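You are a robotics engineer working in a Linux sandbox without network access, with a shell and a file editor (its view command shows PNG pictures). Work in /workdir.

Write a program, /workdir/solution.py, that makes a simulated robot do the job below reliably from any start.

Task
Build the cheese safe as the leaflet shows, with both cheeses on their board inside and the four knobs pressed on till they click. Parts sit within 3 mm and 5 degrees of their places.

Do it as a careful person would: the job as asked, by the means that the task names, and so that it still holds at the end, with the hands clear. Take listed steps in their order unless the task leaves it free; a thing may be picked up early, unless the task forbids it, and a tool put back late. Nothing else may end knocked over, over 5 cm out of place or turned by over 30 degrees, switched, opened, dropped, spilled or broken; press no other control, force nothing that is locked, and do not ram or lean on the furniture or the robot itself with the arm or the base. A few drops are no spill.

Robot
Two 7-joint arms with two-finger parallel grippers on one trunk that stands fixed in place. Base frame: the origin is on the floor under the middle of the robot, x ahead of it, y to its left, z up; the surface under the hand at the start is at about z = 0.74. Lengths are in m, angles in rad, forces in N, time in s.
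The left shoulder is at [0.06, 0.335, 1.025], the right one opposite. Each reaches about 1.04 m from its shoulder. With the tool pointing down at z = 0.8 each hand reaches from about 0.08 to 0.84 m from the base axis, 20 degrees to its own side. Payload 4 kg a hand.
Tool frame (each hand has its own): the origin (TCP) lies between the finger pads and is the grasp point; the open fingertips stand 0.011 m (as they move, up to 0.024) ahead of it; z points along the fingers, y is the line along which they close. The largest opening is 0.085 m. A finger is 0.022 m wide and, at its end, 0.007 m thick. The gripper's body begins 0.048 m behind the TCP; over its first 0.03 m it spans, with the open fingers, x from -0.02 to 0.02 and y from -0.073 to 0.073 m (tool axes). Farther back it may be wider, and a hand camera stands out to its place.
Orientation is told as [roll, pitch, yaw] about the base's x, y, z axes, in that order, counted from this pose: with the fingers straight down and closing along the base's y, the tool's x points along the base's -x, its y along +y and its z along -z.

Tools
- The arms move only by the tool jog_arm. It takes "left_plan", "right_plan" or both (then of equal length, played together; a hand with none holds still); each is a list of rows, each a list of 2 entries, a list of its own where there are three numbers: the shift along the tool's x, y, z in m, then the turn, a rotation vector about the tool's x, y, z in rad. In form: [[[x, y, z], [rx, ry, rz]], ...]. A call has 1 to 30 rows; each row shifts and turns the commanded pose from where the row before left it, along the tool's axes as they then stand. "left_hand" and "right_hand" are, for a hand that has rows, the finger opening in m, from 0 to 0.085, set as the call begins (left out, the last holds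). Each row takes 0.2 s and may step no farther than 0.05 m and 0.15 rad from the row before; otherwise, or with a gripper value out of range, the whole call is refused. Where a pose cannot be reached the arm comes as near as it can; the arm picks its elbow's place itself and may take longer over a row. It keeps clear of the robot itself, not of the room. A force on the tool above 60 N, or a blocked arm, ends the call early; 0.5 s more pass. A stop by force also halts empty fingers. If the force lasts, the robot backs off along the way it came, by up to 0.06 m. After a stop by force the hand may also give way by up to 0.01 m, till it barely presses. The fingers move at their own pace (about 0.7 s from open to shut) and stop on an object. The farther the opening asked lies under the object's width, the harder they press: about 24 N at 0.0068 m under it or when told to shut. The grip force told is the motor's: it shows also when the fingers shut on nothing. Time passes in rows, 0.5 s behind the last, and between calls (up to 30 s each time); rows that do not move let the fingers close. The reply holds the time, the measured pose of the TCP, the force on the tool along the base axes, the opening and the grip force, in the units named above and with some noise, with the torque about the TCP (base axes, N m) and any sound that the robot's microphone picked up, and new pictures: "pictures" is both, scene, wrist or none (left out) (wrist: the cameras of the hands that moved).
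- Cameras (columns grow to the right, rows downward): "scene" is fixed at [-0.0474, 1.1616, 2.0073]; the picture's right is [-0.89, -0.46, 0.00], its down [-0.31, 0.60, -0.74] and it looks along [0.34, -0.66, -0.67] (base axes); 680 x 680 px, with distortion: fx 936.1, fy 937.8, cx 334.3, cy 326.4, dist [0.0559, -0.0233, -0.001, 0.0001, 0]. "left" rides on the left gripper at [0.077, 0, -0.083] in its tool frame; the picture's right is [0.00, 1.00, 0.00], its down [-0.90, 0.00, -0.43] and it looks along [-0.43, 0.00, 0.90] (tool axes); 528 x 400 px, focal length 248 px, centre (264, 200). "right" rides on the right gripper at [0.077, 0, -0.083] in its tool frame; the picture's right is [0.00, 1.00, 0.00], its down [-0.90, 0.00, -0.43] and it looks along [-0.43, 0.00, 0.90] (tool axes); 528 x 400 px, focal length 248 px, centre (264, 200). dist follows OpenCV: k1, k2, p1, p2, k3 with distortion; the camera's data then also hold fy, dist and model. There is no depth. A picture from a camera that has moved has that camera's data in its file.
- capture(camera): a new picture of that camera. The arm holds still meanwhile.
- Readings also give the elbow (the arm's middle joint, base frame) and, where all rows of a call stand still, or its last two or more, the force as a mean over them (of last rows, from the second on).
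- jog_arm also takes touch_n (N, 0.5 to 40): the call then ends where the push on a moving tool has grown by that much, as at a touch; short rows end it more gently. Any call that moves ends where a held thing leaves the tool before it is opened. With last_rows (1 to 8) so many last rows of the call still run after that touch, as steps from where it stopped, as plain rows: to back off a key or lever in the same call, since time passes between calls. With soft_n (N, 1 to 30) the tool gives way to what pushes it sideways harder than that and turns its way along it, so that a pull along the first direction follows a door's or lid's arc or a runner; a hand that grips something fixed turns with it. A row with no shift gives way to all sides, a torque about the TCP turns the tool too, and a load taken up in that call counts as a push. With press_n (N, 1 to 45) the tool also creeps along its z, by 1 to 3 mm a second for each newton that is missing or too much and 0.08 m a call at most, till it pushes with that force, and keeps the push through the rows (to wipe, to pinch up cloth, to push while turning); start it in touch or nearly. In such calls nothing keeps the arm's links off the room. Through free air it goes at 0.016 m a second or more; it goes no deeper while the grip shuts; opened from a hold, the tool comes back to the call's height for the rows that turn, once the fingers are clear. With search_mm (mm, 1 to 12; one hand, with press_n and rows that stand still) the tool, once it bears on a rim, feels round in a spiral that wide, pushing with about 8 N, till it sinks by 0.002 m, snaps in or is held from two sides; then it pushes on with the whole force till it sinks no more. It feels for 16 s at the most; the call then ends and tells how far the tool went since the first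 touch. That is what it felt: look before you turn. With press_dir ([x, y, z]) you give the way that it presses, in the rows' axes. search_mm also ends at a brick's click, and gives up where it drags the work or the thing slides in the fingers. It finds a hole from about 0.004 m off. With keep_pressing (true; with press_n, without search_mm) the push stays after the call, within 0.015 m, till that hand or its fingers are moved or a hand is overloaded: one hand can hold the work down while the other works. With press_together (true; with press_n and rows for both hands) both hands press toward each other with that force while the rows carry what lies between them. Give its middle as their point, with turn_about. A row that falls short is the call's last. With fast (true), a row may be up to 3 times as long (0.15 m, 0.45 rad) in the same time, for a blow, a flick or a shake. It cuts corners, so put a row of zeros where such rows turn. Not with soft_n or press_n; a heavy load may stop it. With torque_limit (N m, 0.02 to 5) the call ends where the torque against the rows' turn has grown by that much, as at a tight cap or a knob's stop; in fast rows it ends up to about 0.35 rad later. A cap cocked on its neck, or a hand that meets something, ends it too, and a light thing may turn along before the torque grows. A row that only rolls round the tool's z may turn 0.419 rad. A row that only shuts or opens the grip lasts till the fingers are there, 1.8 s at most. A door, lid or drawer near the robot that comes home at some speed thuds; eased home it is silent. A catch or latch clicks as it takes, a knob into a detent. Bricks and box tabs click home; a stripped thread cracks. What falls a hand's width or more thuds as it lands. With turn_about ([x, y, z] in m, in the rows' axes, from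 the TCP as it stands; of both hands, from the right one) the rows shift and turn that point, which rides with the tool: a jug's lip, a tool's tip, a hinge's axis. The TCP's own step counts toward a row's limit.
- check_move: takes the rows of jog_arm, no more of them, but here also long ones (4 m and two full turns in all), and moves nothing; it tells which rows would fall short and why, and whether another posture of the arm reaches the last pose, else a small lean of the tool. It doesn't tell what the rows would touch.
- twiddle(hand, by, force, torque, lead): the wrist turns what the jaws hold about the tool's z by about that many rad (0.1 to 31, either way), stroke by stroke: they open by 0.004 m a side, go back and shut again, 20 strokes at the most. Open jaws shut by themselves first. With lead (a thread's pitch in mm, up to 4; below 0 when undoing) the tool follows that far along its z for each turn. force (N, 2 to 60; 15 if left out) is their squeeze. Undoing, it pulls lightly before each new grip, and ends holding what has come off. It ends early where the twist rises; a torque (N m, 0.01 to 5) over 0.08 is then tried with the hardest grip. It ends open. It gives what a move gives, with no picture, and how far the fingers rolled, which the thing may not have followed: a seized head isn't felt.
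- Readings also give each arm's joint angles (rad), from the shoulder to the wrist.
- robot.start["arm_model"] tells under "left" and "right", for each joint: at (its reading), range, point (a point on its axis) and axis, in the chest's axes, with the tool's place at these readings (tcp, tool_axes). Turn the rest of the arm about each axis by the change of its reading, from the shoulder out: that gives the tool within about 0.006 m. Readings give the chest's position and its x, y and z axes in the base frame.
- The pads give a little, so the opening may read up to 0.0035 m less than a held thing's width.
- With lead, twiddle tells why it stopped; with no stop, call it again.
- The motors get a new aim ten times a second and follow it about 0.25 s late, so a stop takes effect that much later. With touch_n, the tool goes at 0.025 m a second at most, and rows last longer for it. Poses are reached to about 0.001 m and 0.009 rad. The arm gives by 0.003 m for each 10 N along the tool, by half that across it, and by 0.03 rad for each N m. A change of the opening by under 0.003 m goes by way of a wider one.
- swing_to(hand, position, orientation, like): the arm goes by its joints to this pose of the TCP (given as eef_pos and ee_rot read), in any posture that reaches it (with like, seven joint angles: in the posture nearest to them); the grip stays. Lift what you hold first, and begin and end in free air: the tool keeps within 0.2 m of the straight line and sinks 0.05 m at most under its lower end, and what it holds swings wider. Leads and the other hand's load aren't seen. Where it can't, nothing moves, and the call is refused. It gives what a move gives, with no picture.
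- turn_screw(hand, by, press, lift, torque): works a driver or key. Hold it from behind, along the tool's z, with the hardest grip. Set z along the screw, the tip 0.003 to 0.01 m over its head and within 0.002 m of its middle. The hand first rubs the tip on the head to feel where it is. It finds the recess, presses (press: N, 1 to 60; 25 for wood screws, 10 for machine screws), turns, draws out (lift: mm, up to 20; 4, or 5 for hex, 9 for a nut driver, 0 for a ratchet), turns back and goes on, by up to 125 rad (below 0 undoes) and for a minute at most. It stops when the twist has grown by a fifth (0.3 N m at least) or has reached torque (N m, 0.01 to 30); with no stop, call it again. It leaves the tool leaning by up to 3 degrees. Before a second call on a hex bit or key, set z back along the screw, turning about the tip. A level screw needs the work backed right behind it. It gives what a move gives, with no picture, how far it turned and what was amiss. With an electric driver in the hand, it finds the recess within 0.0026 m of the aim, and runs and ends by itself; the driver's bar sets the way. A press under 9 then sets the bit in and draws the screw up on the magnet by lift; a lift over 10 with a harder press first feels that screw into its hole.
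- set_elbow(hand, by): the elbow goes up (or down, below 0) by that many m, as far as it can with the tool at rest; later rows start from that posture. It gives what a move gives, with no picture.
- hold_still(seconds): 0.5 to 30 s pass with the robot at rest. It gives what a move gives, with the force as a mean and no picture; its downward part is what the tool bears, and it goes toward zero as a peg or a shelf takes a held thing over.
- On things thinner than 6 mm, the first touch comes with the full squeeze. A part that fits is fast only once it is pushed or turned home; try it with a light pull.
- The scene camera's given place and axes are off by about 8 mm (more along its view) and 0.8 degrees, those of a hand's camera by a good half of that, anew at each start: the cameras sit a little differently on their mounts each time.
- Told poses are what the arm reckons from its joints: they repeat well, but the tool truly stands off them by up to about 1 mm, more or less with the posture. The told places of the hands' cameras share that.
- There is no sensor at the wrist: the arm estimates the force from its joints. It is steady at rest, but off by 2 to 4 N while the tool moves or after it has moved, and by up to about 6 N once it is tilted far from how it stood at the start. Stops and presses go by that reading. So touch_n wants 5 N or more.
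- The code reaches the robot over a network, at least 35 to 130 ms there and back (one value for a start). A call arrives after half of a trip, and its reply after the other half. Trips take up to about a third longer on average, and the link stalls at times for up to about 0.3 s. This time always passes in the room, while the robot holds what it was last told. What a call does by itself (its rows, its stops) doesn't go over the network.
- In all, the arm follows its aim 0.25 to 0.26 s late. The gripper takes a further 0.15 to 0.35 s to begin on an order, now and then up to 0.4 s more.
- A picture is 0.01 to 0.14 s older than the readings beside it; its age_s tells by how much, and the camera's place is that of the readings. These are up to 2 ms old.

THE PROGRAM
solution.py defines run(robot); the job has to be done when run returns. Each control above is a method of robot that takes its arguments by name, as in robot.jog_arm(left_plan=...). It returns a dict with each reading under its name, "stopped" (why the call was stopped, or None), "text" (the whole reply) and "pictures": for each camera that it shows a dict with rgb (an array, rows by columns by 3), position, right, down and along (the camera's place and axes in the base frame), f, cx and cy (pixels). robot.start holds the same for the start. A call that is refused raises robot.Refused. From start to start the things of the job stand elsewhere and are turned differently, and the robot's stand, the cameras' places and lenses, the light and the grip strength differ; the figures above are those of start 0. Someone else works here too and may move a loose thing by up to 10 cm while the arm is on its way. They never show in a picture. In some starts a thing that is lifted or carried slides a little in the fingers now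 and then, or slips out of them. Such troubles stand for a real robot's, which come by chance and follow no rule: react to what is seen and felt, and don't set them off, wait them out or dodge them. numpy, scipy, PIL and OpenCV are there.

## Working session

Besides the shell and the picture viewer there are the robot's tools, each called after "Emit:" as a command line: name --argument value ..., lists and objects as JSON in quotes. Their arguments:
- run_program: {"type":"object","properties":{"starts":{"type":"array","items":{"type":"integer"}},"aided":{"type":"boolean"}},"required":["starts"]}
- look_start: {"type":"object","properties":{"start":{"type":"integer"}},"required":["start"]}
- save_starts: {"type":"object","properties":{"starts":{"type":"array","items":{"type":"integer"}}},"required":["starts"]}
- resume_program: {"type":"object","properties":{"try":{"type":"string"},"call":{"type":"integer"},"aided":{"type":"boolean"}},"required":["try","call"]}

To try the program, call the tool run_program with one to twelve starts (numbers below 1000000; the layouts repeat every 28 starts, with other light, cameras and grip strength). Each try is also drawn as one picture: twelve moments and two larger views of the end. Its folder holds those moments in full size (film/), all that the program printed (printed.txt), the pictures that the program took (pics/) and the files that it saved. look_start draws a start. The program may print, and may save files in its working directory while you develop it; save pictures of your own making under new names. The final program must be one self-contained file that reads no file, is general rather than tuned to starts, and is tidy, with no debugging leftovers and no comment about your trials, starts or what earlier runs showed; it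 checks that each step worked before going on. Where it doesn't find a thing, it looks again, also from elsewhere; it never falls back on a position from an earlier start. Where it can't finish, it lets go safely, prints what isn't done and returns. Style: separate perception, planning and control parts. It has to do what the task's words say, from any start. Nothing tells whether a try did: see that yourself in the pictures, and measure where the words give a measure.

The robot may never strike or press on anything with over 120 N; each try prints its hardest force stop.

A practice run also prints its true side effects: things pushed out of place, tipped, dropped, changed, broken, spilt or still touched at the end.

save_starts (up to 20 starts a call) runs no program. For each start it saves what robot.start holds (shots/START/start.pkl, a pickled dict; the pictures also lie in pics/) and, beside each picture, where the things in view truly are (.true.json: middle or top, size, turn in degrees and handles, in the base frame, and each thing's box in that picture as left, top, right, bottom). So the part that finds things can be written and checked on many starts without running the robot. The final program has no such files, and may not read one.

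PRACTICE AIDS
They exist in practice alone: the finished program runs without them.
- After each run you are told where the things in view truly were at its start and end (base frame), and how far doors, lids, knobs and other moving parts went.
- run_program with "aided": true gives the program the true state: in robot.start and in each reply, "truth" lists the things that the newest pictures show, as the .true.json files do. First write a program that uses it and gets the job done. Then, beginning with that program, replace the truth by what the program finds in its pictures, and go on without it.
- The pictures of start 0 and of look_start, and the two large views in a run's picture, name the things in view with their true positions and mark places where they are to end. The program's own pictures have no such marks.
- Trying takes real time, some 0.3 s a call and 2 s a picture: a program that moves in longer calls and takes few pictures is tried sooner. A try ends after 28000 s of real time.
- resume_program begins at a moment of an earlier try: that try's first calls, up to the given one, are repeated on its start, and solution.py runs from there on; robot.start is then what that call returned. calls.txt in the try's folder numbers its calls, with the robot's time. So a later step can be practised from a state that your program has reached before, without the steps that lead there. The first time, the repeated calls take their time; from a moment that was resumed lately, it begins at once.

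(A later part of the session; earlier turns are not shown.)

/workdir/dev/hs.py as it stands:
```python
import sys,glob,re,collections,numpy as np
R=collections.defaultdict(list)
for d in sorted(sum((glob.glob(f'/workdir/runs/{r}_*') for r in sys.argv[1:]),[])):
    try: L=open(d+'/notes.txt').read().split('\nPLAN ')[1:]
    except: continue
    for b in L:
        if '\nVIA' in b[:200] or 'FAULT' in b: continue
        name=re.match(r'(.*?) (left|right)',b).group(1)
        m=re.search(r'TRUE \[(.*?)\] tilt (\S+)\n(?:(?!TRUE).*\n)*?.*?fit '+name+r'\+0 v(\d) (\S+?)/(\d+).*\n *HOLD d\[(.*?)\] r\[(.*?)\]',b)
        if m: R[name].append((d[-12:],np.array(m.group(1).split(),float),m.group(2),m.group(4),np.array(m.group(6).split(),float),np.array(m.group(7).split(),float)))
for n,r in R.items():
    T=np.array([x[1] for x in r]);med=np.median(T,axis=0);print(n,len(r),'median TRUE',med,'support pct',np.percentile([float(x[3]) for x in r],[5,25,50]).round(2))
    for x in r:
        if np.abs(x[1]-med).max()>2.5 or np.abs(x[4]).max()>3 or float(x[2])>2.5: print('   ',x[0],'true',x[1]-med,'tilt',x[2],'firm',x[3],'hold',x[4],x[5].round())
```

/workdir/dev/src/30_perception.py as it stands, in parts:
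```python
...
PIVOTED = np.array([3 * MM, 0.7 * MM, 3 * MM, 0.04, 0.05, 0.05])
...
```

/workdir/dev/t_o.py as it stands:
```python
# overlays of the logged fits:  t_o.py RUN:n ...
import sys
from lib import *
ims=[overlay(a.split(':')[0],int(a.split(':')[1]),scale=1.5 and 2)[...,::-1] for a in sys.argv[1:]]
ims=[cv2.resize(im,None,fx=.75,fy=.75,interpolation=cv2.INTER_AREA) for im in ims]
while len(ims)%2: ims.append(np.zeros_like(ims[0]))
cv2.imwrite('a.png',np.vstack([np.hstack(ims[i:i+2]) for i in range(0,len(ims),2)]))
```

```bash
cd /workdir/dev
sed -n 175,600p src/45_planner.py
```

```text
    knobs = [seat("knob", *at, eaves + PLATE, guides=[post]) for at, post in zip(CORNERS, posts)]
    steps = [board, cheeses, posts, [panel("short panel", 0), panel("short panel", 2)],
             [panel("long panel", 1), panel("long panel", 3)], [seat("roof", 0, 0, eaves, guides=posts)], knobs]
    return [seat for step in steps for seat in sorted(step, key=lambda seat: -seat.drawn[0, 3])]


@dataclass
class Pick:
    """Which arm takes which thing by which grip."""
    cost: float
    arm: "Arm"
    thing: Thing
    grip: Grip


@dataclass
class Transfer(Pick):
    """A pick and the seat that it leads to; with a giver, the other arm hands the thing over at the meeting pose."""
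    seat: Seat
    spin: float
    giver: Pick = None
    meeting: np.ndarray = None


class Load(NamedTuple):
    """A thing in the hand, its pose in the tool frame, the grip that was meant, and its pose before it was taken."""
    thing: Thing
    hold: np.ndarray
    grip: Grip
    origin: np.ndarray

    @property
    def actual(self):
        """The grip as it is after the thing has slid along the pads or swung about them."""
        error = inverse(self.grip.pads) @ inverse(self.hold) @ pads_in_tool(self.grip.width)
        return replace(self.grip, pads=self.grip.pads @ along_pads(error), outward=0)


class Relief:
    """How high the table and the things on it stand, on a grid; the things are widened by a margin."""

    CELL = 5 * MM
    CORNER = np.array([-0.5, -1.5])

    def __init__(self, floor, points, margin):
        heights = np.full((400, 600), floor)
        np.maximum.at(heights, self.cells(points), points[:, 2])
        reach = 2 * round(margin / self.CELL) + 1
        self.heights = cv2.dilate(heights, cv2.getStructuringElement(cv2.MORPH_ELLIPSE, (reach, reach)))

    def cells(self, points):
        return tuple(np.clip(((points[:, :2] - self.CORNER) / self.CELL).astype(int), 0, (399, 599)).T)

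    def depth(self, points):
        """How far the points have to rise to be above it all."""
        return np.max(self.heights[self.cells(points)] - points[:, 2])


class Paths:
    """Finds ways for the hands among the things on the bench."""

    CLEAR = 20 * MM
    SAG = 20 * MM

    def __init__(self, bench):
        self.bench = bench

    def points(self, *without):
        return np.vstack([thing.skin for thing in self.bench.things if thing not in without])

    def relief(self, *without):
        return Relief(self.bench.height, self.points(*without), self.CLEAR)

    def route(self, linkage, angles, start, end, opening, load=None):
        """A path that crosses just over all things on the way, and one that comes down from there to the end; or None.

        A load is kept low, so that it doesn't fall far, but with room under it to slide in the fingers.
        """
        relief, body, lowest = self.relief(load and load.thing), hand_points(opening), 0
        if not load:
            lowest = max(start[2, 3], end[2, 3], self.points(*self.bench.named("leaflet"))[:, 2].max() + 0.05)

        def height(tool):
            eased = linkage.eased(tool)
            sunk = relief.depth(apply(eased @ load.hold, load.thing.shape.skin)) + self.SAG if load else -np.inf
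            return max(tool[2, 3] + max(relief.depth(apply(eased, body)), sunk) + self.CLEAR, lowest)

        least = yaw_of(end @ inverse(start))
        for spin in (least, least - np.copysign(2 * np.pi, least)):
            unspun = turned(end, -spin * Z, end[:3, 3])
            count = int(max(gap(start, end)[0] / (0.019 if load else 0.04), (abs(spin) + gap(start, unspun)[1]) / 0.13)) + 1
            across = [between(start, unspun, share) for share in np.linspace(0, 1, count + 1)]
            across = [turned(tool, spin * Z * index / count, tool[:3, 3]) for index, tool in enumerate(across)]
            heights = ndimage.maximum_filter1d([height(tool) for tool in across], 3)
            heights[[0, -1]] = np.maximum(heights[[0, -1]], (start[2, 3], end[2, 3]))
            heights = np.max(heights - 0.025 * np.abs(np.subtract.outer(*[np.arange(count + 1)] * 2)), axis=1)
            across = [shifted(tool, (z - tool[2, 3]) * Z) for tool, z in zip(across, heights)]
            over, down = ([linkage.eased(tool) for tool in stepped(leg, 0.04, 0.14)] for leg in ([start, *across], [across[-1], end]))
            if linkage.follows(over + down, angles):
                return over, down
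        return None

    def gateway(self, linkage, end, height, opening, load=None):
        """A pose at a height that the arm can swing to, and the route from there to the end; or None."""
        above = shifted(end, max(height - end[2, 3], 0) * Z)
        plumb = hand_pose(above[:3, 3], yaw_of(end))
        for share, back in itertools.product((0, 0.3, 0.6, 1), (0, 0.1)):
            gate = linkage.eased(shifted(between(above, plumb, share), -back * X))
            if (angles := linkage.posture(gate)) is not None:
                if route := self.route(linkage, angles, gate, end, opening, load):
                    return gate, route
        return None

    def nooks(self):
        """The points beside and in the big things at which a small one is hidden from afar."""
        base, = self.bench.named("base")
        sides = np.array([X, -X, Y, -Y]) * (BASE.size / 2 + 20 * MM)
        return [*apply(base.pose, sides), *[thing.centre for thing in self.bench.named("panel rack", "post rack", "base")]]

    def lookouts(self, arms, thing, spot):
        """Poses from which a hand camera shows a thing at a spot from several sides, each with its arm."""
        relief, height, found = self.relief(), self.bench.height + 0.18 + 0.35 * thing.shape.size.max(), []
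        for heading in np.array([40, -40, 130, -130]) * DEG:
            tool = hand_pose((*spot[:2], height), heading) @ pose(0.05 * X)
            arm = min(arms, key=lambda arm: np.linalg.norm(arm.linkage.stretch(tool)))
            tool = shifted(tool, max(relief.depth(apply(arm.linkage.eased(tool), hand_points(0.085))) + 0.05, 0) * Z)
            if arm.linkage.posture(arm.linkage.eased(tool)) is not None:
                found.append((arm, arm.linkage.eased(tool)))
        return sorted(found, key=lambda lookout: lookout[0].outward)

    def watchposts(self, watcher, worker, point):
        """Poses from which one arm's camera shows the flat side of what the other holds about a point, the best first."""
        relief, bones, posts = self.relief(), worker.linkage.bones(worker.angles), []
        for heading, pitch, distance in itertools.product(range(-165, 181, 15), (55, 40), (0.22, 0.28)):
            tool = hand_pose(point, heading * DEG, pitch * DEG) @ pose(-distance * Z)
            facing = abs(tool[:3, 2] @ worker.tool[:3, 1])
            if facing > 0.3 and relief.depth(apply(tool, hand_points(0.085))) < -0.07:
                if (angles := watcher.linkage.posture(tool)) is not None:
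                    way = np.linspace(watcher.angles, angles, 9)
                    apart = min(cdist(watcher.linkage.bones(step), bones).min() for step in way)
                    posts += [(facing + 4 * min(apart, 0.26) - 4 * distance, tool)] * int(apart > 0.19)
        return [tool for _, tool in sorted(posts, key=lambda post: -post[0])]


class Planner(Paths):
    """Chooses arms, grips and the places by way of which a part gets to its seat."""

    DRAW = 25 * MM
    REACH_IN = 90 * MM

    def strain(self, linkage, tools, rise, lean=0.0):
        """How awkward each of some poses is, coming straight down by rise; endless where it is out of reach."""
        stretch = linkage.stretch(tools)
        over = np.maximum(np.linalg.norm(stretch, axis=-1), np.linalg.norm(stretch + rise * Z, axis=-1)) - linkage.REACH
        wrist = wrapped(np.arctan2(tools[..., 1, 0], tools[..., 0, 0]) - linkage.bearing(tools))
        tilt = np.arccos(np.clip(-tools[..., 2, 2], -1, 1))
        cost = tilt ** 2 + 0.01 * wrist ** 2 + 3 * np.maximum(over + 0.015, 0) + 15 * np.maximum(over, 0)
        cramped = (np.linalg.norm(stretch, axis=-1) < 0.33) | (np.linalg.norm((stretch + linkage.shoulder)[..., :2], axis=-1) < 0.29)
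        possible = (over <= lean * linkage.WRIST) & (tilt < 66 * DEG) & (np.abs(tools[..., 2, 1]) < 0.8) & ~cramped
        return np.where(possible, cost + 2 * tools[..., 2, 1] ** 2, np.inf)

    def taking(self, arm, thing, grips):
        """The strain of taking a thing by each of some grips."""
        tools = thing.pose @ np.array([grip.tool for grip in grips])
        return self.strain(arm.linkage, tools, self.DRAW, HANDLING[thing.name].lean) + [grip.cost for grip in grips]

    def setting(self, arm, seat, grips, hover):
        """The strain of filling a seat, for each of its spins and each of some grips."""
        places = np.array([seat.spun(spin) for spin in seat.spins])
        return self.strain(arm.linkage, places[:, None] @ np.array([grip.tool for grip in grips]), hover)

    def crowding(self, arm, thing, place, grip, rise, holder):
        """A cost for how near the hand comes to things on its way down to a grip; endless where it can't go."""
        linkage, tool, boxes = arm.linkage, place @ grip.onset, hand_boxes(grip.opening)
        tools = [linkage.eased(shifted(tool, up * lane(tool))) for up in (0, 0.012, 0.025, 0.05, 0.08, 0.12, 0.17)]
        corners = np.vstack([box_corners(box) for box in (*boxes, *finger_boxes(grip.width)[:2])])
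        if apply(tools[0], corners)[:, 2].min() < self.bench.height + MM:
            return np.inf
        close = np.vstack([apply(place, thing.shape.skin), *([holder.skin] if holder else [])])
        others, room = self.points(thing, holder), 12 * MM
        for index, frame in enumerate(map(inverse, tools)):
            room = box_distance(boxes, apply(frame, others), room)
            if room < 2 * MM or index < 3 and box_distance(boxes, apply(frame, close), 2 * MM) < MM:
                return np.inf
        rises = 0, rise, self.bench.height + 0.25 - tool[2, 3]
        if any(linkage.posture(linkage.eased(shifted(tool, up * Z))) is None for up in rises):
            return np.inf
        return (12 * MM - room) ** 2 * 4e3 + (15 * self.hollow(others, place @ grip.pads) if grip.outward else 0)

    def hollow(self, points, pads):
        """How much air there is behind a panel where it is to be pinched, so that it would give way."""
        behind = apply(pads, 12 * MM * Z)
        return min(behind[2] - self.bench.height, np.linalg.norm(points - behind, axis=1).min())

    def transfer(self, arms, things, seat, grips, hover=None):
        """The easiest way for one arm to bring one of the things, which are alike, to a seat; None if there is none."""
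        hover, options, known, best = seat.hover if hover is None else hover, [], {}, None
        for arm, thing in itertools.product(arms, things):
            costs = self.setting(arm, seat, grips, hover) + self.taking(arm, thing, grips)
            options += [Transfer(costs[row, column], arm, thing, grips[column], seat, spin)
                        for row, spin in enumerate(seat.spins) for column in np.flatnonzero(np.isfinite(costs[row]))]

        def crowding(option, place, rise, holder):
            key = option.arm, option.thing, tuple((place @ option.grip.tool)[:3].round(3).ravel() + 0)
            if key not in known:
                known[key] = self.crowding(option.arm, option.thing, place, option.grip, rise, holder)
            return known[key]

        for option in sorted(options, key=lambda option: option.cost):
            if best and option.cost > best.cost - 0.02:
                break
            option.cost += crowding(option, option.thing.pose, self.DRAW, option.thing.holder)
            if np.isfinite(option.cost):
                option.cost += crowding(option, seat.spun(option.spin), hover, seat.carrier)
            if option.cost < (best.cost if best else np.inf):
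                best = option
        return best

    def allows(self, plan, grip):
        """Whether a transfer can be carried through with another grip."""
        seat, place = plan.seat, plan.seat.spun(plan.spin)
        strain = self.strain(plan.arm.linkage, place @ grip.tool, seat.hover)
        return np.isfinite(strain + self.crowding(plan.arm, plan.thing, place, grip, seat.hover, seat.carrier))

    def picks(self, arm, thing, grips):
        """The easiest few ways for an arm to take a thing up."""
        costs = self.taking(arm, thing, grips)
        picks = (Pick(costs[index] + self.crowding(arm, thing, thing.pose, grips[index], self.DRAW, thing.holder),
                      arm, thing, grips[index]) for index in np.argsort(costs) if np.isfinite(costs[index]))
        return easiest(picks)

    def placings(self, arm, thing, seat, grips):
        """The easiest few ways for an arm that has a thing in its hand to put it into a seat."""
        costs, spins = self.setting(arm, seat, grips, seat.hover) + [grip.cost for grip in grips], seat.spins
        cells = [cell for cell in zip(*np.unravel_index(np.argsort(costs, axis=None), costs.shape)) if np.isfinite(costs[cell])]
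        return easiest(Transfer(costs[row, at] + self.crowding(arm, thing, seat.spun(spins[row]), grips[at], seat.hover, seat.carrier),
                                arm, thing, grips[at], seat, spins[row]) for row, at in cells)

    def meeting(self, giver, taker):
        """A pose in free air, as low as may be, at which one hand can take a thing from the other; or None."""
        left, right = (pick.grip.tool for pick in sorted((giver, taker), key=lambda pick: -pick.arm.outward))
        coming = [taker.grip.tool @ pose(-back * Z) for back in np.linspace(0, self.REACH_IN, 4)]
        if abs(left[:3, 2] @ right[:3, 2]) > 0.99:
            return None
        for tool in coming:
            fingers = apply(inverse(giver.grip.tool) @ tool, hand_points(taker.grip.opening))
            if box_distance(hand_boxes(giver.grip.opening), fingers) < 12 * MM:
                return None
        ahead, across = unit(left[:3, 2] + right[:3, 2]), unit(left[:3, 2] - right[:3, 2])
        own = pose((left[:3, 3] + right[:3, 3]) / 2, np.c_[np.cross(across, ahead), across, ahead])
        hands = [(giver.arm, giver.grip.tool), (taker.arm, coming[0]), (taker.arm, coming[-1])]
        body = np.vstack([giver.thing.shape.skin, *[apply(tool, hand_points(0.04)) for _, tool in hands]])
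        relief, options = self.relief(giver.thing), []
        for x, y, heading, lean in itertools.product((0.45, 0.53, 0.61), (-0.12, 0, 0.12), (0, -0.4, 0.4), (0.2, 0.6, 1.0)):
            place = hand_pose((x, y, 1), heading, lean) @ inverse(own)
            place = shifted(place, (relief.depth(apply(place, body)) + 0.05) * Z)
            strain = sum(np.linalg.norm(arm.linkage.stretch(place @ tool)) for arm, tool in hands)
            options.append((place[2, 3] + 0.05 * abs(heading) + 0.1 * abs(strain - 1.5), place))
        for _, place in sorted(options, key=lambda option: option[0]):
            postures = [arm.linkage.posture(place @ tool) for arm, tool in hands]
            if all(angles is not None and abs(angles[5]) < 1.85 and abs(angles[6]) < 2.6 for angles in postures):
                return place
        return None

    def handover(self, arms, thing, seat):
        """The easiest way for one arm to take a thing up and for the other to bring it to a seat; or None."""
        handling, pairs = HANDLING[thing.name], []
        for giver, taker in itertools.permutations(arms):
            picks = self.picks(giver, thing, handling.rescues)
            pairs += itertools.product(picks, self.placings(taker, thing, seat, handling.grips) if picks else ())
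        for pick, placing in sorted(pairs, key=lambda pair: pair[0].cost + pair[1].cost):
            if (meeting := self.meeting(pick, placing)) is not None:
                return replace(placing, cost=pick.cost + placing.cost, giver=pick, meeting=meeting)
        return None

    def rack_seats(self, thing):
        """The free places for a part in its rack."""
        racks = {rack.name: rack for rack in self.bench.things}
        seats = [Seat(part.name, racks[part.holder.name], part.pose) for group in kit(0) for part in group[1:]]
        return [seat for seat in seats if seat.name == thing.name
                and not any(seat.holds(other, 15 * MM, np.pi) for other in self.bench.besides(thing) if other.name == thing.name)]

    def table_seats(self, thing, attitude):
        """Some handy places on the table with room round them, for a thing that is turned like that."""
        shape, radius = thing.shape, np.linalg.norm(thing.shape.size) / 2
        spots = np.array(list(itertools.product(np.arange(0.35, 0.85, 0.02), np.arange(-0.6, 0.6, 0.02))))
        room = np.minimum(cKDTree(self.points(thing)[:, :2]).query(spots)[0], list(map(self.bench.margin, spots))) - radius
        costs = np.where(room > 10 * MM, np.linalg.norm(spots - (0.5, 0), axis=1) - 5 * np.minimum(room, 0.05), np.inf)
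        resting = pose(rotation=attitude[:3, :3]) @ pose(-shape.centre)
        height, seats = self.bench.height - apply(resting, shape.skin)[:, 2].min(), []
        while len(seats) < 6 and np.isfinite(costs.min()):
            spot = spots[costs.argmin()]
            seats.append(Seat(thing.name, None, shifted(resting, (*spot, height))))
            costs[np.linalg.norm(spots - spot, axis=1) < 0.1] = np.inf
        return seats

    def stowage(self, arm, load):
        """How to put the thing in the hand aside; None if there is no room."""
        thing, slender = load.thing, load.thing.shape is POST or "panel" in load.thing.name
        standing = self.rack_seats(thing) if slender else self.table_seats(thing, np.eye(4))
        for seats in (standing, self.table_seats(thing, load.origin), self.table_seats(thing, thing.pose)):
            placings = [placing for seat in seats for placing in self.placings(arm, thing, seat, [load.actual])]
            if placings:
                return min(placings, key=lambda placing: placing.cost)
        return None

    def first_move(self, arms, thing, seat, relays=2):
        """How to begin bringing a thing to a seat, if need be by way of its rack, the other hand or the table; or None."""
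        handling, racked = HANDLING[thing.name], self.rack_seats(thing)
        if tilt_of(thing.pose) < 30 * DEG and (plan := self.transfer(arms, [thing], seat, handling.grips)):
            return plan
        if thing.holder or not any(self.picks(arm, thing, handling.relays) for arm in arms):
            return None
        for target in [seat, *racked] if racked else ():
            if plan := self.handover(arms, thing, target):
                return plan
        stages = [(np.eye(4), 0)] if relays > 0 and not racked else []
        for attitude, rest in stages + ([(thing.pose, 1)] if relays > 1 and thing.fallen else []):
            for spare in self.table_seats(thing, attitude):
                if plan := self.transfer(arms, [thing], spare, handling.relays):
                    with thing.supposed(spare.spun(plan.spin)):
                        if self.first_move(arms, thing, seat, rest):
                            return plan
        return None

    def rescue(self, arms, thing, seat):
        """The first move for a thing that lies about, whichever way up it is best regarded; or None."""
        plans = []
        for label in (thing.pose, thing.pose @ thing.shape.flip)[:1 + (thing.shape.reversible and thing.fallen)]:
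            with thing.supposed(label):
                if plan := self.first_move(arms, thing, seat):
                    plans.append((plan.cost + 2 * (plan.seat is not seat) + tilt_of(plan.seat.goal), label, plan))
        _, thing.pose, plan = min(plans, key=lambda entry: entry[0], default=(0, thing.pose, None))
        return plan

    def runs(self, carrier, longest):
        """For each way in which a thing can slide over the table without meeting another, its shifts by 1, 2, ... cm."""
        points = self.points(*self.bench.family(carrier))

        def leeway(shift):
            place = shifted(carrier.pose, shift)
            corners = apply(place, box_corners(carrier.shape.boxes[0]))
            return min(box_distance(carrier.shape.boxes, apply(inverse(place), points)), *map(self.bench.margin, corners))

        least, lengths = min(12 * MM, leeway(0 * X) - MM), np.arange(0.01, longest + MM, 0.01)
        runs = [np.outer(lengths, turn(angle * DEG * Z) @ X) for angle in range(0, 360, 15)]
        return list(filter(None, (list(itertools.takewhile(lambda shift: leeway(shift) > least, run)) for run in runs)))

    def nudges(self, thing, way):
        """Where shut fingers may be set down to move a thing that way: behind it, or on a flat panel's gauze."""
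        dragged = "panel" in thing.name and abs(thing.pose[2, 1]) > 0.8
        if dragged:
            along = way @ thing.pose[:3, :3] * (X + Z)
            inside = np.min((thing.shape.size / 2 - 25 * MM)[::2] / (np.abs(along[::2]) + 1e-9))
            spot = apply(thing.pose, thing.shape.centre + inside * along) + 3 * MM * Z
        else:
            spot = thing.centre + way * (np.min((thing.skin - thing.centre) @ way) - 18 * MM)
            spot[2] = thing.skin[:, 2].min()
        tools = [hand_pose(spot + (4 + 10 * np.cos(pitch) + 11 * abs(np.sin(pitch))) * MM * Z, heading, pitch)
                 for heading in np.arange(0, 360, 15) * DEG for pitch in np.arange(-54, 55, 18) * DEG]
        return [Grip(inverse(thing.pose) @ tool, 0, 2 * MM, outward=int(dragged)) for tool in tools]

    def poke(self, arms, thing):
        """How shut fingers can get a thing that no grip takes into the open: their pick and the shift; or None."""
        points, floor = self.points(thing), thing.skin[:, 2].min()

        def awkwardness(shift):
            spot = (thing.centre + shift)[:2]
            room = np.min(np.linalg.norm(points[:, :2] - spot, axis=1) - 0.4 * (points[:, 2] - floor)) - thing.shape.radii.max()
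            return np.linalg.norm(spot - (0.55, 0)) - 8 * min(room, 0.03) - self.bench.margin(spot) / 4

        def pushes(run):
            way = unit(run[0])
            for pick in itertools.chain(*(self.picks(arm, thing, self.nudges(thing, way)) for arm in arms)):
                for shift in run[1:]:
                    if np.isinf(self.crowding(pick.arm, thing, shifted(thing.pose, shift + 10 * MM * way), pick.grip, 0, None)):
                        break
                    yield awkwardness(shift) + 0.03 * pick.cost, pick, shift

        best = np.inf, None, None
        for least, run in sorted(((min(map(awkwardness, run)), run) for run in self.runs(thing, 0.12)), key=lambda item: item[0]):
            if least < best[0] - 0.03:
                best = min([best, *pushes(run)], key=lambda push: push[0])
        return best[1] and best[1:]

    def base_shift(self, arms, base, seats):
        """How to slide the base so that the arms can fill all the seats; no shift where they can as it stands."""
        tools = [np.array([seat.spun(spin) for spin in seat.spins])[:, None]
                 @ np.array([grip.tool for grip in HANDLING[seat.name].grips]) for seat in seats]

        def hardest(shift):
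            return max(min(self.strain(arm.linkage, pose(shift) @ poses, seat.hover).min() for arm in arms)
                       for seat, poses in zip(seats, tools))

        if hardest(0 * X) < 0.45:
            return 0 * X
        nearer = [shift for run in self.runs(base, 0.16) for shift in run if shift[0] < 0]
        return min([0 * X, *nearer], key=lambda shift: min(hardest(shift), 9) + 2 * np.linalg.norm(shift))

    def way_clearing(self, arms, things, seat, racks):
        """A rack and a shift of it after which one of the things can be brought to the seat with ease; or None."""
        def cost(rack, shift):
            self.bench.move(rack, pose(shift))
            plans = (self.first_move(arms, thing, seat, int(thing.fallen)) for thing in things)
            least = min((plan.cost for plan in plans if plan), default=np.inf)
            self.bench.move(rack, pose(-shift))
            return least

        near = [rack for rack in racks if min(np.linalg.norm(thing.centre - rack.centre) for thing in things) < 0.3]
        for steps in (4, 7, 10):
            options = [(cost(rack, run[-1]), rack, run[-1]) for rack in near for run in self.runs(rack, steps / 100)
                       if len(run) == steps]
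            if options := [option for option in options if np.isfinite(option[0])]:
                return min(options, key=lambda option: option[0])[1:]
        return None


def first(results):
    """The first result that is something, or None."""
    return next(filter(None, results), None)


def easiest(options, count=10):
    """The first few options that are possible at all, by their cost."""
    possible = (option for option in options if np.isfinite(option.cost))
    return sorted(itertools.islice(possible, count), key=lambda option: option.cost)
```

```bash
cd /workdir/dev; cat ed.py; awk 'length>120 {print FILENAME":"FNR":"$0}' src/*.py | sed 's/^src.//' | grep -v "^45_planner" ; sed -n 1,127p src/10_geometry.py | head -130
```

```text
P='45_planner.py';J='60_job.py';V='30_perception.py';C='50_control.py';S='20_shapes.py';G='10_geometry.py';K='40_linkage.py';H='00_head.py'
def sub(f,a,b):
    f='/workdir/dev/src/'+f;s=open(f).read();assert s.count(a)==1,(f,a,s.count(a));open(f,'w').write(s.replace(a,b))
def redef(f,start,end,new):
    f='/workdir/dev/src/'+f;s=open(f).read();assert s.count(start)==1,(start,s.count(start));i=s.index(start);j=s.index(end,i+len(start)) if end else len(s);open(f,'w').write(s[:i]+new+s[j:])
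20_shapes.py:76:        self.skin = np.vstack([box_points(self.boxes[:self.squares], 11 * MM), self.hoops]) if skin is None else skin * MM
20_shapes.py:102:        points, normals = np.c_[r * np.cos(angle), r * np.sin(angle), z], np.c_[out * np.cos(angle), out * np.sin(angle), up]
20_shapes.py:128:                 reversible=True, paint=loop(np.insert(rectangle(length - RAIL, 88 - RAIL, 0, 44), 1, 0, axis=1))[::2, :3])
20_shapes.py:154:             ("dark", arc(13.4, PLATE, 0.01, 0.01, -90, 0), arc(8, 34.5, 7.9, 7, -45, 0), arc(8, 34.5, 7.9, 7.5, 0, 90)))
20_shapes.py:254:    panels += [Thing("short panel" if length == 100 else "long panel", PANELS[length], upright(0, y * MM, foot), panels[0])
20_shapes.py:256:    return [single("base", BASE), single("roof", ROOF), panels, single("board", BOARD), posts, single("leaflet", LEAFLET),
30_perception.py:17:LOOKS_ALIKE = {"dark": {"dark", "grey", None}, "light": {"light", "grey", "dark", None}, "green": {"green"}, "white": {"white"}}
30_perception.py:203:    """How much each pixel of a view speaks for a thing: by its colour, and by edges that no known thing accounts for."""
30_perception.py:248:            layer = 1 + np.round(np.arctan2(down - y * along, right - x * along) / np.pi * self.WAYS).astype(int) % self.WAYS
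30_perception.py:265:            return (rotations.reshape(-1, 3) @ vectors[:count].T).reshape(len(rotations), 3, -1).swapaxes(1, 2).astype(np.float32)
30_perception.py:268:        paint, edges, ways = turned_by(self.paint) + centres, turned_by(self.edges[:, :3]) + centres, turned_by(self.edges[:, 3:])
30_perception.py:269:        return sum(clues.read(paint, None, blur).mean(axis=1) + 3 * clues.read(edges, ways, blur).sum(axis=1) / max(edges.shape[1], 1)
30_perception.py:284:        hits = view.meet(np.c_[chosen % view.size[0], chosen // view.size[0]], self.floor + 0.18 * random.random(count) ** 2.5)
30_perception.py:316:                steps = self.random.normal(size=(len(centres), 6)) * spread * MM * (np.arange(len(centres)) % 24 > 0)[:, None]
30_perception.py:323:                for index in self.distinct(rotations, centres, scores, 5, 12 * MM) if scores[index] > 0.4 * scores.max()]
30_perception.py:329:            return [end @ upright(yaw=quarter * np.pi / 2) for end in ends for quarter in range(4 if self.shape is POST else 1)]
30_perception.py:330:        attitudes = [np.eye(3), turn(np.pi * X), *[turn(yaw * DEG * Z) @ turn(85 * DEG * X) for yaw in range(0, 360, 24)]]
30_perception.py:331:        return [place] + [pose(apply(place, self.shape.centre), attitude) @ pose(-self.shape.centre) for attitude in attitudes]
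30_perception.py:600:        return self.accept(thing, *[fit(group, views, self.besides(*group), thing.pose, slack) for slack in slacks], lead)
30_perception.py:650:        """Where a part may be, with the merit of each place: in its haunts, upright on the table, or lying in any way."""
30_perception.py:670:        """Whether a part can be at a pose: over the table, not where another is, and if round and loose, outside all."""
30_perception.py:674:            return all(np.linalg.norm(other.centre - trial.centre) > 5 * MM for other in others if other.shape is trial.shape)
50_control.py:73:            options[self.side + "_plan"] = [[step[:3, 3].tolist(), turn_vector(step[:3, :3]).tolist()] for step in steps]
60_job.py:258:            arrived = taker.follow(thing.pose @ plan.grip.tool @ pose(-back * Z), opening=plan.grip.opening, touch_n=7, look=True)
60_job.py:345:        seated, held = (self.bench.support_at(plan.thing, place, views) for place in (plan.seat.spun(plan.spin), plan.thing.pose))
60_job.py:349:        """Carries the held thing over its seat and puts it in; tells whether the grip, as it has become, allows that."""
60_job.py:521:        """Whether a knob is fast, by what was heard meanwhile; a pop that isn't its own puts the other knobs in doubt."""
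60_job.py:565:            seat.done = bool(seat.part and seat.holds(seat.part, 3.5 * MM, 6 * DEG) and (seat.clicked or seat.name != "knob"))


# ======================================================================================
# Geometry
# ======================================================================================

def turn(vector):
    """The rotation matrix of a rotation vector."""
    return cv2.Rodrigues(np.asarray(vector, float))[0]


def turn_vector(matrix):
    return Rotation.from_matrix(matrix).as_rotvec()


def pose(position=(0, 0, 0), rotation=np.eye(3)):
    result = np.eye(4)
    result[:3, :3], result[:3, 3] = rotation, position
    return result


def upright(x=0.0, y=0.0, z=0.0, yaw=0.0):
    return pose((x, y, z), turn(yaw * Z))


def hand_pose(position, heading, pitch=0.0):
    """The tool pointing down, its camera on the side of the heading and its fingers leaning that way by pitch."""
    return pose(position, turn(heading * Z) @ turn(-pitch * Y) @ np.diag([1.0, -1, -1]))


def lane(tool):
    """The steepest way up between the open fingers."""
    return unit(Z - tool[2, 1] * tool[:3, 1])


def twist(six):
    """The pose given by a shift and a rotation vector."""
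    return pose(six[:3], turn(six[3:]))


def inverse(frame):
    return np.linalg.inv(frame)


def apply(frame, points):
    return np.asarray(points) @ frame[:3, :3].T + frame[:3, 3]


def shifted(frame, shift):
    return pose(frame[:3, 3] + shift, frame[:3, :3])


def turned(frame, vector, pivot):
    """The frame turned by a rotation vector about a point, both given in the outer frame."""
    rotation = turn(vector)
    return pose(pivot + rotation @ (frame[:3, 3] - pivot), rotation @ frame[:3, :3])


def between(a, b, share):
    """The pose that share of the way from a to b."""
    rotation = a[:3, :3] @ turn(share * turn_vector(a[:3, :3].T @ b[:3, :3]))
    return pose(a[:3, 3] + share * (b[:3, 3] - a[:3, 3]), rotation)


def gap(a, b):
    """Distance and angle between two poses."""
    return np.linalg.norm(a[:3, 3] - b[:3, 3]), np.linalg.norm(turn_vector(a[:3, :3].T @ b[:3, :3]))


def stepped(path, length, angle):
    """The poses along a path after its first, no farther apart than that length and angle."""
    steps = []
    for a, b in zip(path, path[1:]):
        count = int(np.ceil(max(np.divide(gap(a, b), (length, angle))) + 1e-9))
        steps += [between(a, b, (index + 1) / count) for index in range(count)]
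    return steps


def yaw_of(frame):
    return np.arctan2(frame[1, 0] - frame[0, 1], frame[0, 0] + frame[1, 1])


def tilt_of(frame):
    return np.arccos(np.clip(frame[2, 2], -1, 1))


def wrapped(angle):
    return (angle + np.pi) % (2 * np.pi) - np.pi


def unit(vectors):
    return vectors / np.maximum(np.linalg.norm(vectors, axis=-1, keepdims=True), 1e-12)


def box_corners(box):
    return np.array(list(itertools.product(*box.T)))


def box_points(boxes, step):
    """Points spread over the faces of the boxes, which are rows of their lowest and highest corner."""
    clouds = [np.empty((0, 3))]
    for low, high in boxes:
        ticks = [np.linspace(a, b, int(np.ceil((b - a) / step)) + 1) for a, b in zip(low, high)]
        grid = np.stack(np.meshgrid(*ticks), -1).reshape(-1, 3)
        clouds.append(grid[(np.isclose(grid, low) | np.isclose(grid, high)).any(axis=1)])
    return np.vstack(clouds)


def box_distance(boxes, points, most=0.05):
    """Distance of the nearest point to the nearest box, up to that much; below zero when it is inside."""
    near = (points > boxes[:, 0].min(axis=0) - most) & (points < boxes[:, 1].max(axis=0) + most)
    points = points[near.all(axis=1), None]
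    outside = np.maximum(boxes[:, 0] - points, points - boxes[:, 1])
    return (np.linalg.norm(np.maximum(outside, 0), axis=2) + np.minimum(outside.max(axis=2), 0)).min(initial=most)


def crossings(boxes, origins, rays):
    """Where along each ray it enters each box; endless where it misses the box."""
    origins, rays = np.atleast_2d(origins)[:, None], np.where(np.abs(rays) < 1e-9, 1e-9, rays)[:, None]
    low, high = (boxes[:, 0] - origins) / rays, (boxes[:, 1] - origins) / rays
    enter, leave = np.minimum(low, high).max(axis=2), np.maximum(low, high).min(axis=2)
    return np.where((enter < leave) & (leave > 0), enter, np.inf)


def blocked(boxes, points, eye, grow):
    """Which points are hidden from the eye by the boxes, grown by a margin."""
    return (crossings(boxes + np.outer((-1, 1), [grow] * 3), points, eye - points) < 0.9).any(axis=1)
```

```bash
cd /workdir/dev; sed -n 200,332p src/30_perception.py; sed -n 648,725p src/30_perception.py
```

```text
class Clues:
    """How much each pixel of a view speaks for a thing: by its colour, and by edges that no known thing accounts for."""

    WAYS = 8

    def __init__(self, bench, thing, view):
        known, material = bench.besides(thing), thing.shape.materials[0]
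        self.view, self.maps = view, {}
        self.depths = (view.depths(known) + 4 * MM) * (view.open_pixels(bench.named("leaflet")) > 0.5)
        ground = view.meet(view.pixels(), bench.height)[..., :2] - bench.outline.mean(axis=0)
        sides = np.roll(bench.outline, 1, axis=0) - bench.outline
        on_table = (np.abs(ground @ unit(sides).T) < np.linalg.norm(sides, axis=1) / 2 - 12 * MM).all(axis=2)
        own, telling = view.materials[material], view.open_pixels(known, LOOKS_ALIKE[material]) * on_table
        self.colour = (own * (0.15 + 0.85 * telling) - 0.6 * (1 - own)).astype(np.float32)
        self.lines = self.new_lines(known, on_table & (self.depths > 0))
        self.leads = (np.maximum(self.colour - 0.2, 0) * (self.depths > 0)
                      + own * cv2.blur(np.max(self.lines, axis=0), (9, 9)) + 1e-9)

    def new_lines(self, known, wanted):
        """The edge pixels that lie on no outline of a known thing, in one map for each way that they may run."""
        smooth = cv2.GaussianBlur(self.view.rgb, (0, 0), 1.1)
        across, down = cv2.Sobel(smooth, -1, 1, 0), cv2.Sobel(smooth, -1, 0, 1)
        lines = cv2.Canny(across.astype(np.int16), down.astype(np.int16), 24, 48, L2gradient=True) * wanted
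        cv2.polylines(lines, Edges(self.view, known, (), 0).strokes.round().astype(np.int32), False, 0, 4)
        doubled = np.angle(-np.sum((across + 1j * down) ** 2, axis=2))
        return [((np.cos(doubled - 2 * np.pi * way / self.WAYS) > 0.7) & (lines > 0)).astype(np.float32)
                for way in range(self.WAYS)]

    def blurred(self, blur):
        """The colour map and the line maps for a thing that is off by some pixels; crowded lines count for less."""
        if blur not in self.maps:
            near = [np.minimum(2.5 * blur * cv2.GaussianBlur(lines, (0, 0), blur), 1) for lines in self.lines]
            self.maps[blur] = np.array([cv2.GaussianBlur(self.colour, (0, 0), blur),
                                        *[lines - cv2.GaussianBlur(lines, (0, 0), 4 + 2 * blur) for lines in near]])
        return self.maps[blur]

    def read(self, points, directions, blur):
        """The colour clue at some points, or the line clue for edges through them; zero where they are hidden."""
        view, frame = self.view, self.view.pose.astype(np.float32)
        x, y, depth = np.moveaxis((points - frame[:3, 3]) @ frame[:3, :3], -1, 0)
        x, y = x / np.maximum(depth, MM), y / np.maximum(depth, MM)
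        column, row = (np.clip(at * view.focal + middle + 0.5, 0, side - 1).astype(int)
                       for at, middle, side in zip((x, y), view.middle.tolist(), view.size.tolist()))
        layer = 0
        if directions is not None:
            right, down, along = np.moveaxis(directions @ frame[:3, :3], -1, 0)
            layer = 1 + np.round(np.arctan2(down - y * along, right - x * along) / np.pi * self.WAYS).astype(int) % self.WAYS
        return self.blurred(blur)[layer, row, column] * (depth < self.depths[row, column])


class Swarm:
    """Searches some views for a thing in any pose."""

    def __init__(self, bench, thing, views):
        self.floor, self.shape = bench.height, thing.shape
        self.random = np.random.default_rng(0)
        self.clues = [Clues(bench, thing, view) for view in views]
        self.paint = self.random.permutation(self.shape.paint) - self.shape.centre
        self.edges = self.random.permutation(self.shape.edges) - np.r_[self.shape.centre, 0, 0, 0]

    def scores(self, rotations, centres, blur, count=None):
        """How much the views speak for the thing, for each rotation and place of its centre, by so many samples."""
        def turned_by(vectors):
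            return (rotations.reshape(-1, 3) @ vectors[:count].T).reshape(len(rotations), 3, -1).swapaxes(1, 2).astype(np.float32)

        centres = centres[:, None].astype(np.float32)
        paint, edges, ways = turned_by(self.paint) + centres, turned_by(self.edges[:, :3]) + centres, turned_by(self.edges[:, 3:])
        return sum(clues.read(paint, None, blur).mean(axis=1) + 3 * clues.read(edges, ways, blur).sum(axis=1) / max(edges.shape[1], 1)
                   for clues in self.clues)

    def credit(self, place):
        return self.scores(place[None, :3, :3], apply(place, self.shape.centre)[None], 1.5)[0]

    def above_table(self, rotations, centres):
        hull = self.shape.hoops[::3] if self.shape.symmetry == 0 else box_corners(self.shape.boxes[0])
        lowest = self.floor - (rotations[:, 2] @ (hull - self.shape.centre).T).min(axis=1)
        return np.c_[centres[:, :2], np.maximum(centres[:, 2], lowest)]

    def scatter(self, clues, count):
        """Random poses, most of them low and with a level edge, that put some of the paint on a promising pixel."""
        random, view, weights = self.random, clues.view, clues.leads.ravel().astype(float)
        chosen = random.choice(len(weights), count, p=weights / weights.sum())
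        hits = view.meet(np.c_[chosen % view.size[0], chosen // view.size[0]], self.floor + 0.18 * random.random(count) ** 2.5)
        quarters = np.c_[random.integers(2, size=count), random.integers(4, size=count), 4 * random.random(count)]
        askew = random.normal(size=(count, 3)) * random.choice((0, 0, 0.2), (count, 1))
        quarters[:, 1] += random.random(count) * (random.random(count) < 0.5)
        rotations = (Rotation.from_rotvec(askew) * Rotation.from_euler("zxz", quarters * np.pi / 2)).as_matrix()
        spots = random.choice(self.paint, count)
        return rotations, self.above_table(rotations, hits - np.einsum("nij,nj->ni", rotations, spots))

    def distinct(self, rotations, centres, scores, count, distance):
        """The indices of the best few poses of which no two are alike."""
        spreads = rotations * self.shape.size ** 2 @ rotations.swapaxes(1, 2) / (4 * self.shape.size.max())
        order = np.argsort(-scores)[:6000]
        traits, kept = np.c_[centres, spreads.reshape(-1, 9)][order], []
        while len(order) and len(kept) < count:
            kept.append(order[0])
            apart = np.linalg.norm(traits - traits[0], axis=1) > distance
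            order, traits = order[apart], traits[apart]
        return kept

    def search(self):
        """The poses that suit the views best."""
        shares = np.sqrt([clues.leads.sum() for clues in self.clues])
        counts = shares / shares.sum() * (250000 if self.shape.symmetry else 30000)
        seeds = [self.scatter(clues, int(count) + 1) for clues, count in zip(self.clues, counts)]
        rotations, centres = map(np.concatenate, zip(*seeds))
        scores = np.concatenate([self.scores(rotations[at:at + 9999], centres[at:at + 9999], 5, 16)
                                 for at in range(0, len(centres), 9999)])
        for spread, blur, count in ((9, 5, 400), (7, 4, 300), (5, 3, 200), (4, 3, 100), (3, 2, 50), (2, 1.5, 30)):
            best = self.distinct(rotations, centres, scores, count, 10 * MM)
            rotations, centres = rotations[best], centres[best]
            for _ in range(3):
                rotations, centres = np.repeat(rotations, 24, axis=0), np.repeat(centres, 24, axis=0)
                steps = self.random.normal(size=(len(centres), 6)) * spread * MM * (np.arange(len(centres)) % 24 > 0)[:, None]
                rotations = rotations @ Rotation.from_rotvec(steps[:, 3:] / self.shape.radii / 2).as_matrix()
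                centres = self.above_table(rotations, centres + steps[:, :3] / 2)
                scores = self.scores(rotations, centres, blur, 48)
                best = scores.reshape(-1, 24).argmax(axis=1) + np.arange(0, len(scores), 24)
                rotations, centres, scores = rotations[best], centres[best], scores[best]
        return [pose(centres[index], rotations[index]) @ pose(-self.shape.centre)
                for index in self.distinct(rotations, centres, scores, 5, 12 * MM) if scores[index] > 0.4 * scores.max()]

    def guises(self, place):
        """The poses at a place that the colours can't tell apart."""
        if self.shape.symmetry:
            ends = [place] if self.shape.reversible else [place, place @ self.shape.flip]
            return [end @ upright(yaw=quarter * np.pi / 2) for end in ends for quarter in range(4 if self.shape is POST else 1)]
        attitudes = [np.eye(3), turn(np.pi * X), *[turn(yaw * DEG * Z) @ turn(85 * DEG * X) for yaw in range(0, 360, 24)]]
        return [place] + [pose(apply(place, self.shape.centre), attitude) @ pose(-self.shape.centre) for attitude in attitudes]


    def sightings(self, part, views, swarm):
        """Where a part may be, with the merit of each place: in its haunts, upright on the table, or lying in any way."""
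        others, shape = self.besides(part), part.shape
        for holder, offset in (part.haunt, *part.haunts):
            trial = Thing(part.name, shape, holder.pose @ offset if holder else offset, holder)
            slacks = (SEATED, ASKEW) if holder or tilt_of(trial.pose) > 0.1 else (UNMOVED, ON_TABLE)
            found = self.accept(trial, *[fit([trial], views, others, trial.pose, slack) for slack in slacks])
            yield found.merit + (0.1 if holder else 0.02), trial
        if not shape.slender:
            trial = Thing(part.name, shape, upright(z=self.height))
            found = self.find([trial], views, others)
            yield found.merit + 0.02, trial.moved(found.change)
        slack = np.r_[np.full(3, 2.5 * MM), 2.5 * MM / shape.radii]
        for guise in itertools.chain(*map(swarm.guises, swarm.search())):
            trial = Thing(part.name, shape, guise)
            for _ in range(2):
                found = fit([trial], views, others, trial.pose @ pose(shape.centre), slack)
                trial = trial.moved(found.change)
            yield found.merit, trial

    def has_room(self, trial, others):
        """Whether a part can be at a pose: over the table, not where another is, and if round and loose, outside all."""
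        if trial.skin[:, 2].min() < self.height - 4 * MM or self.margin(trial.centre) < 0:
            return False
        if trial.holder or trial.shape.symmetry:
            return all(np.linalg.norm(other.centre - trial.centre) > 5 * MM for other in others if other.shape is trial.shape)
        return all(other.distance(trial.centre) > trial.shape.size.min() / 2 - 3 * MM for other in others)

    def recover(self, part, views):
        """Searches the views for a part that may have fallen; tells whether it is found.

        A faint sighting will do where other views have shown the same.
        """
        def near(points, distance):
            return any(np.linalg.norm(trial.centre - point) < distance for point in points)

        swarm, best, most = Swarm(self, part, views), None, 0.45
        glimpses = [point for point, view in part.glimpses if view not in views]
        for merit, trial in self.sightings(part, views, swarm):
            credit = swarm.credit(trial.pose)
            worth = merit + 0.1 * credit + 0.18 * near(glimpses, 7 * MM) - 0.2 * near(part.mirages, 0.03)
            telling = merit > FOUND and (credit > 0.5 or not part.shape.symmetry)
            if telling and worth > most and self.has_room(trial, self.besides(part)):
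                best, most = trial, worth
        part.glimpses += ((best.centre, views[0]),) if best else ()
        if most < 0.68:
            return False
        part.pose = best.pose @ part.shape.flip if part.shape.reversible and best.pose[2, 2] < 0 else best.pose
        standing = tilt_of(part.pose) < 0.2 and part.skin[:, 2].min() < self.height + 3 * MM
        part.holder, part.fallen = best.holder, not (standing or best.holder)
        if part.shape is POST:
            self.face_grooves(part, views)
        if not part.holder:
            self.track(part, views)
        return True

    def misses(self, thing, views):
        """Whether a thing isn't where it should be; unless its holder keeps it fast, it is refitted too."""
        if not thing.holder or thing.shape is CHEESE:
            return self.track(thing, views).bad
        found = fit([thing], views, self.besides(thing), thing.pose, SEATED)
        return found.samples >= 50 and found.support < GONE

    def review(self, views, distance=0.5):
        """Brings all things that the views show up to date; tells which of those that are astray it can't find."""
        for thing in self.named("base", "post rack", "panel rack", "leaflet"):
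            if thing.astray or self.misses(thing, views):
                thing.astray &= not (self.track(thing, views).merit > LIKELY or self.relocate(thing, views, distance))
        doubtful = [part for part in self.named(*PARTS) if not part.astray and self.misses(part, views)]
        for part in self.named(*PARTS):
            part.astray = part.astray and not self.recover(part, views)
        missing = [thing.name for thing in self.things if thing.astray]
        for part in doubtful:
            if not (missing and part.holder) and self.misses(part, views):
                self.recover(part, views)
        return missing
```

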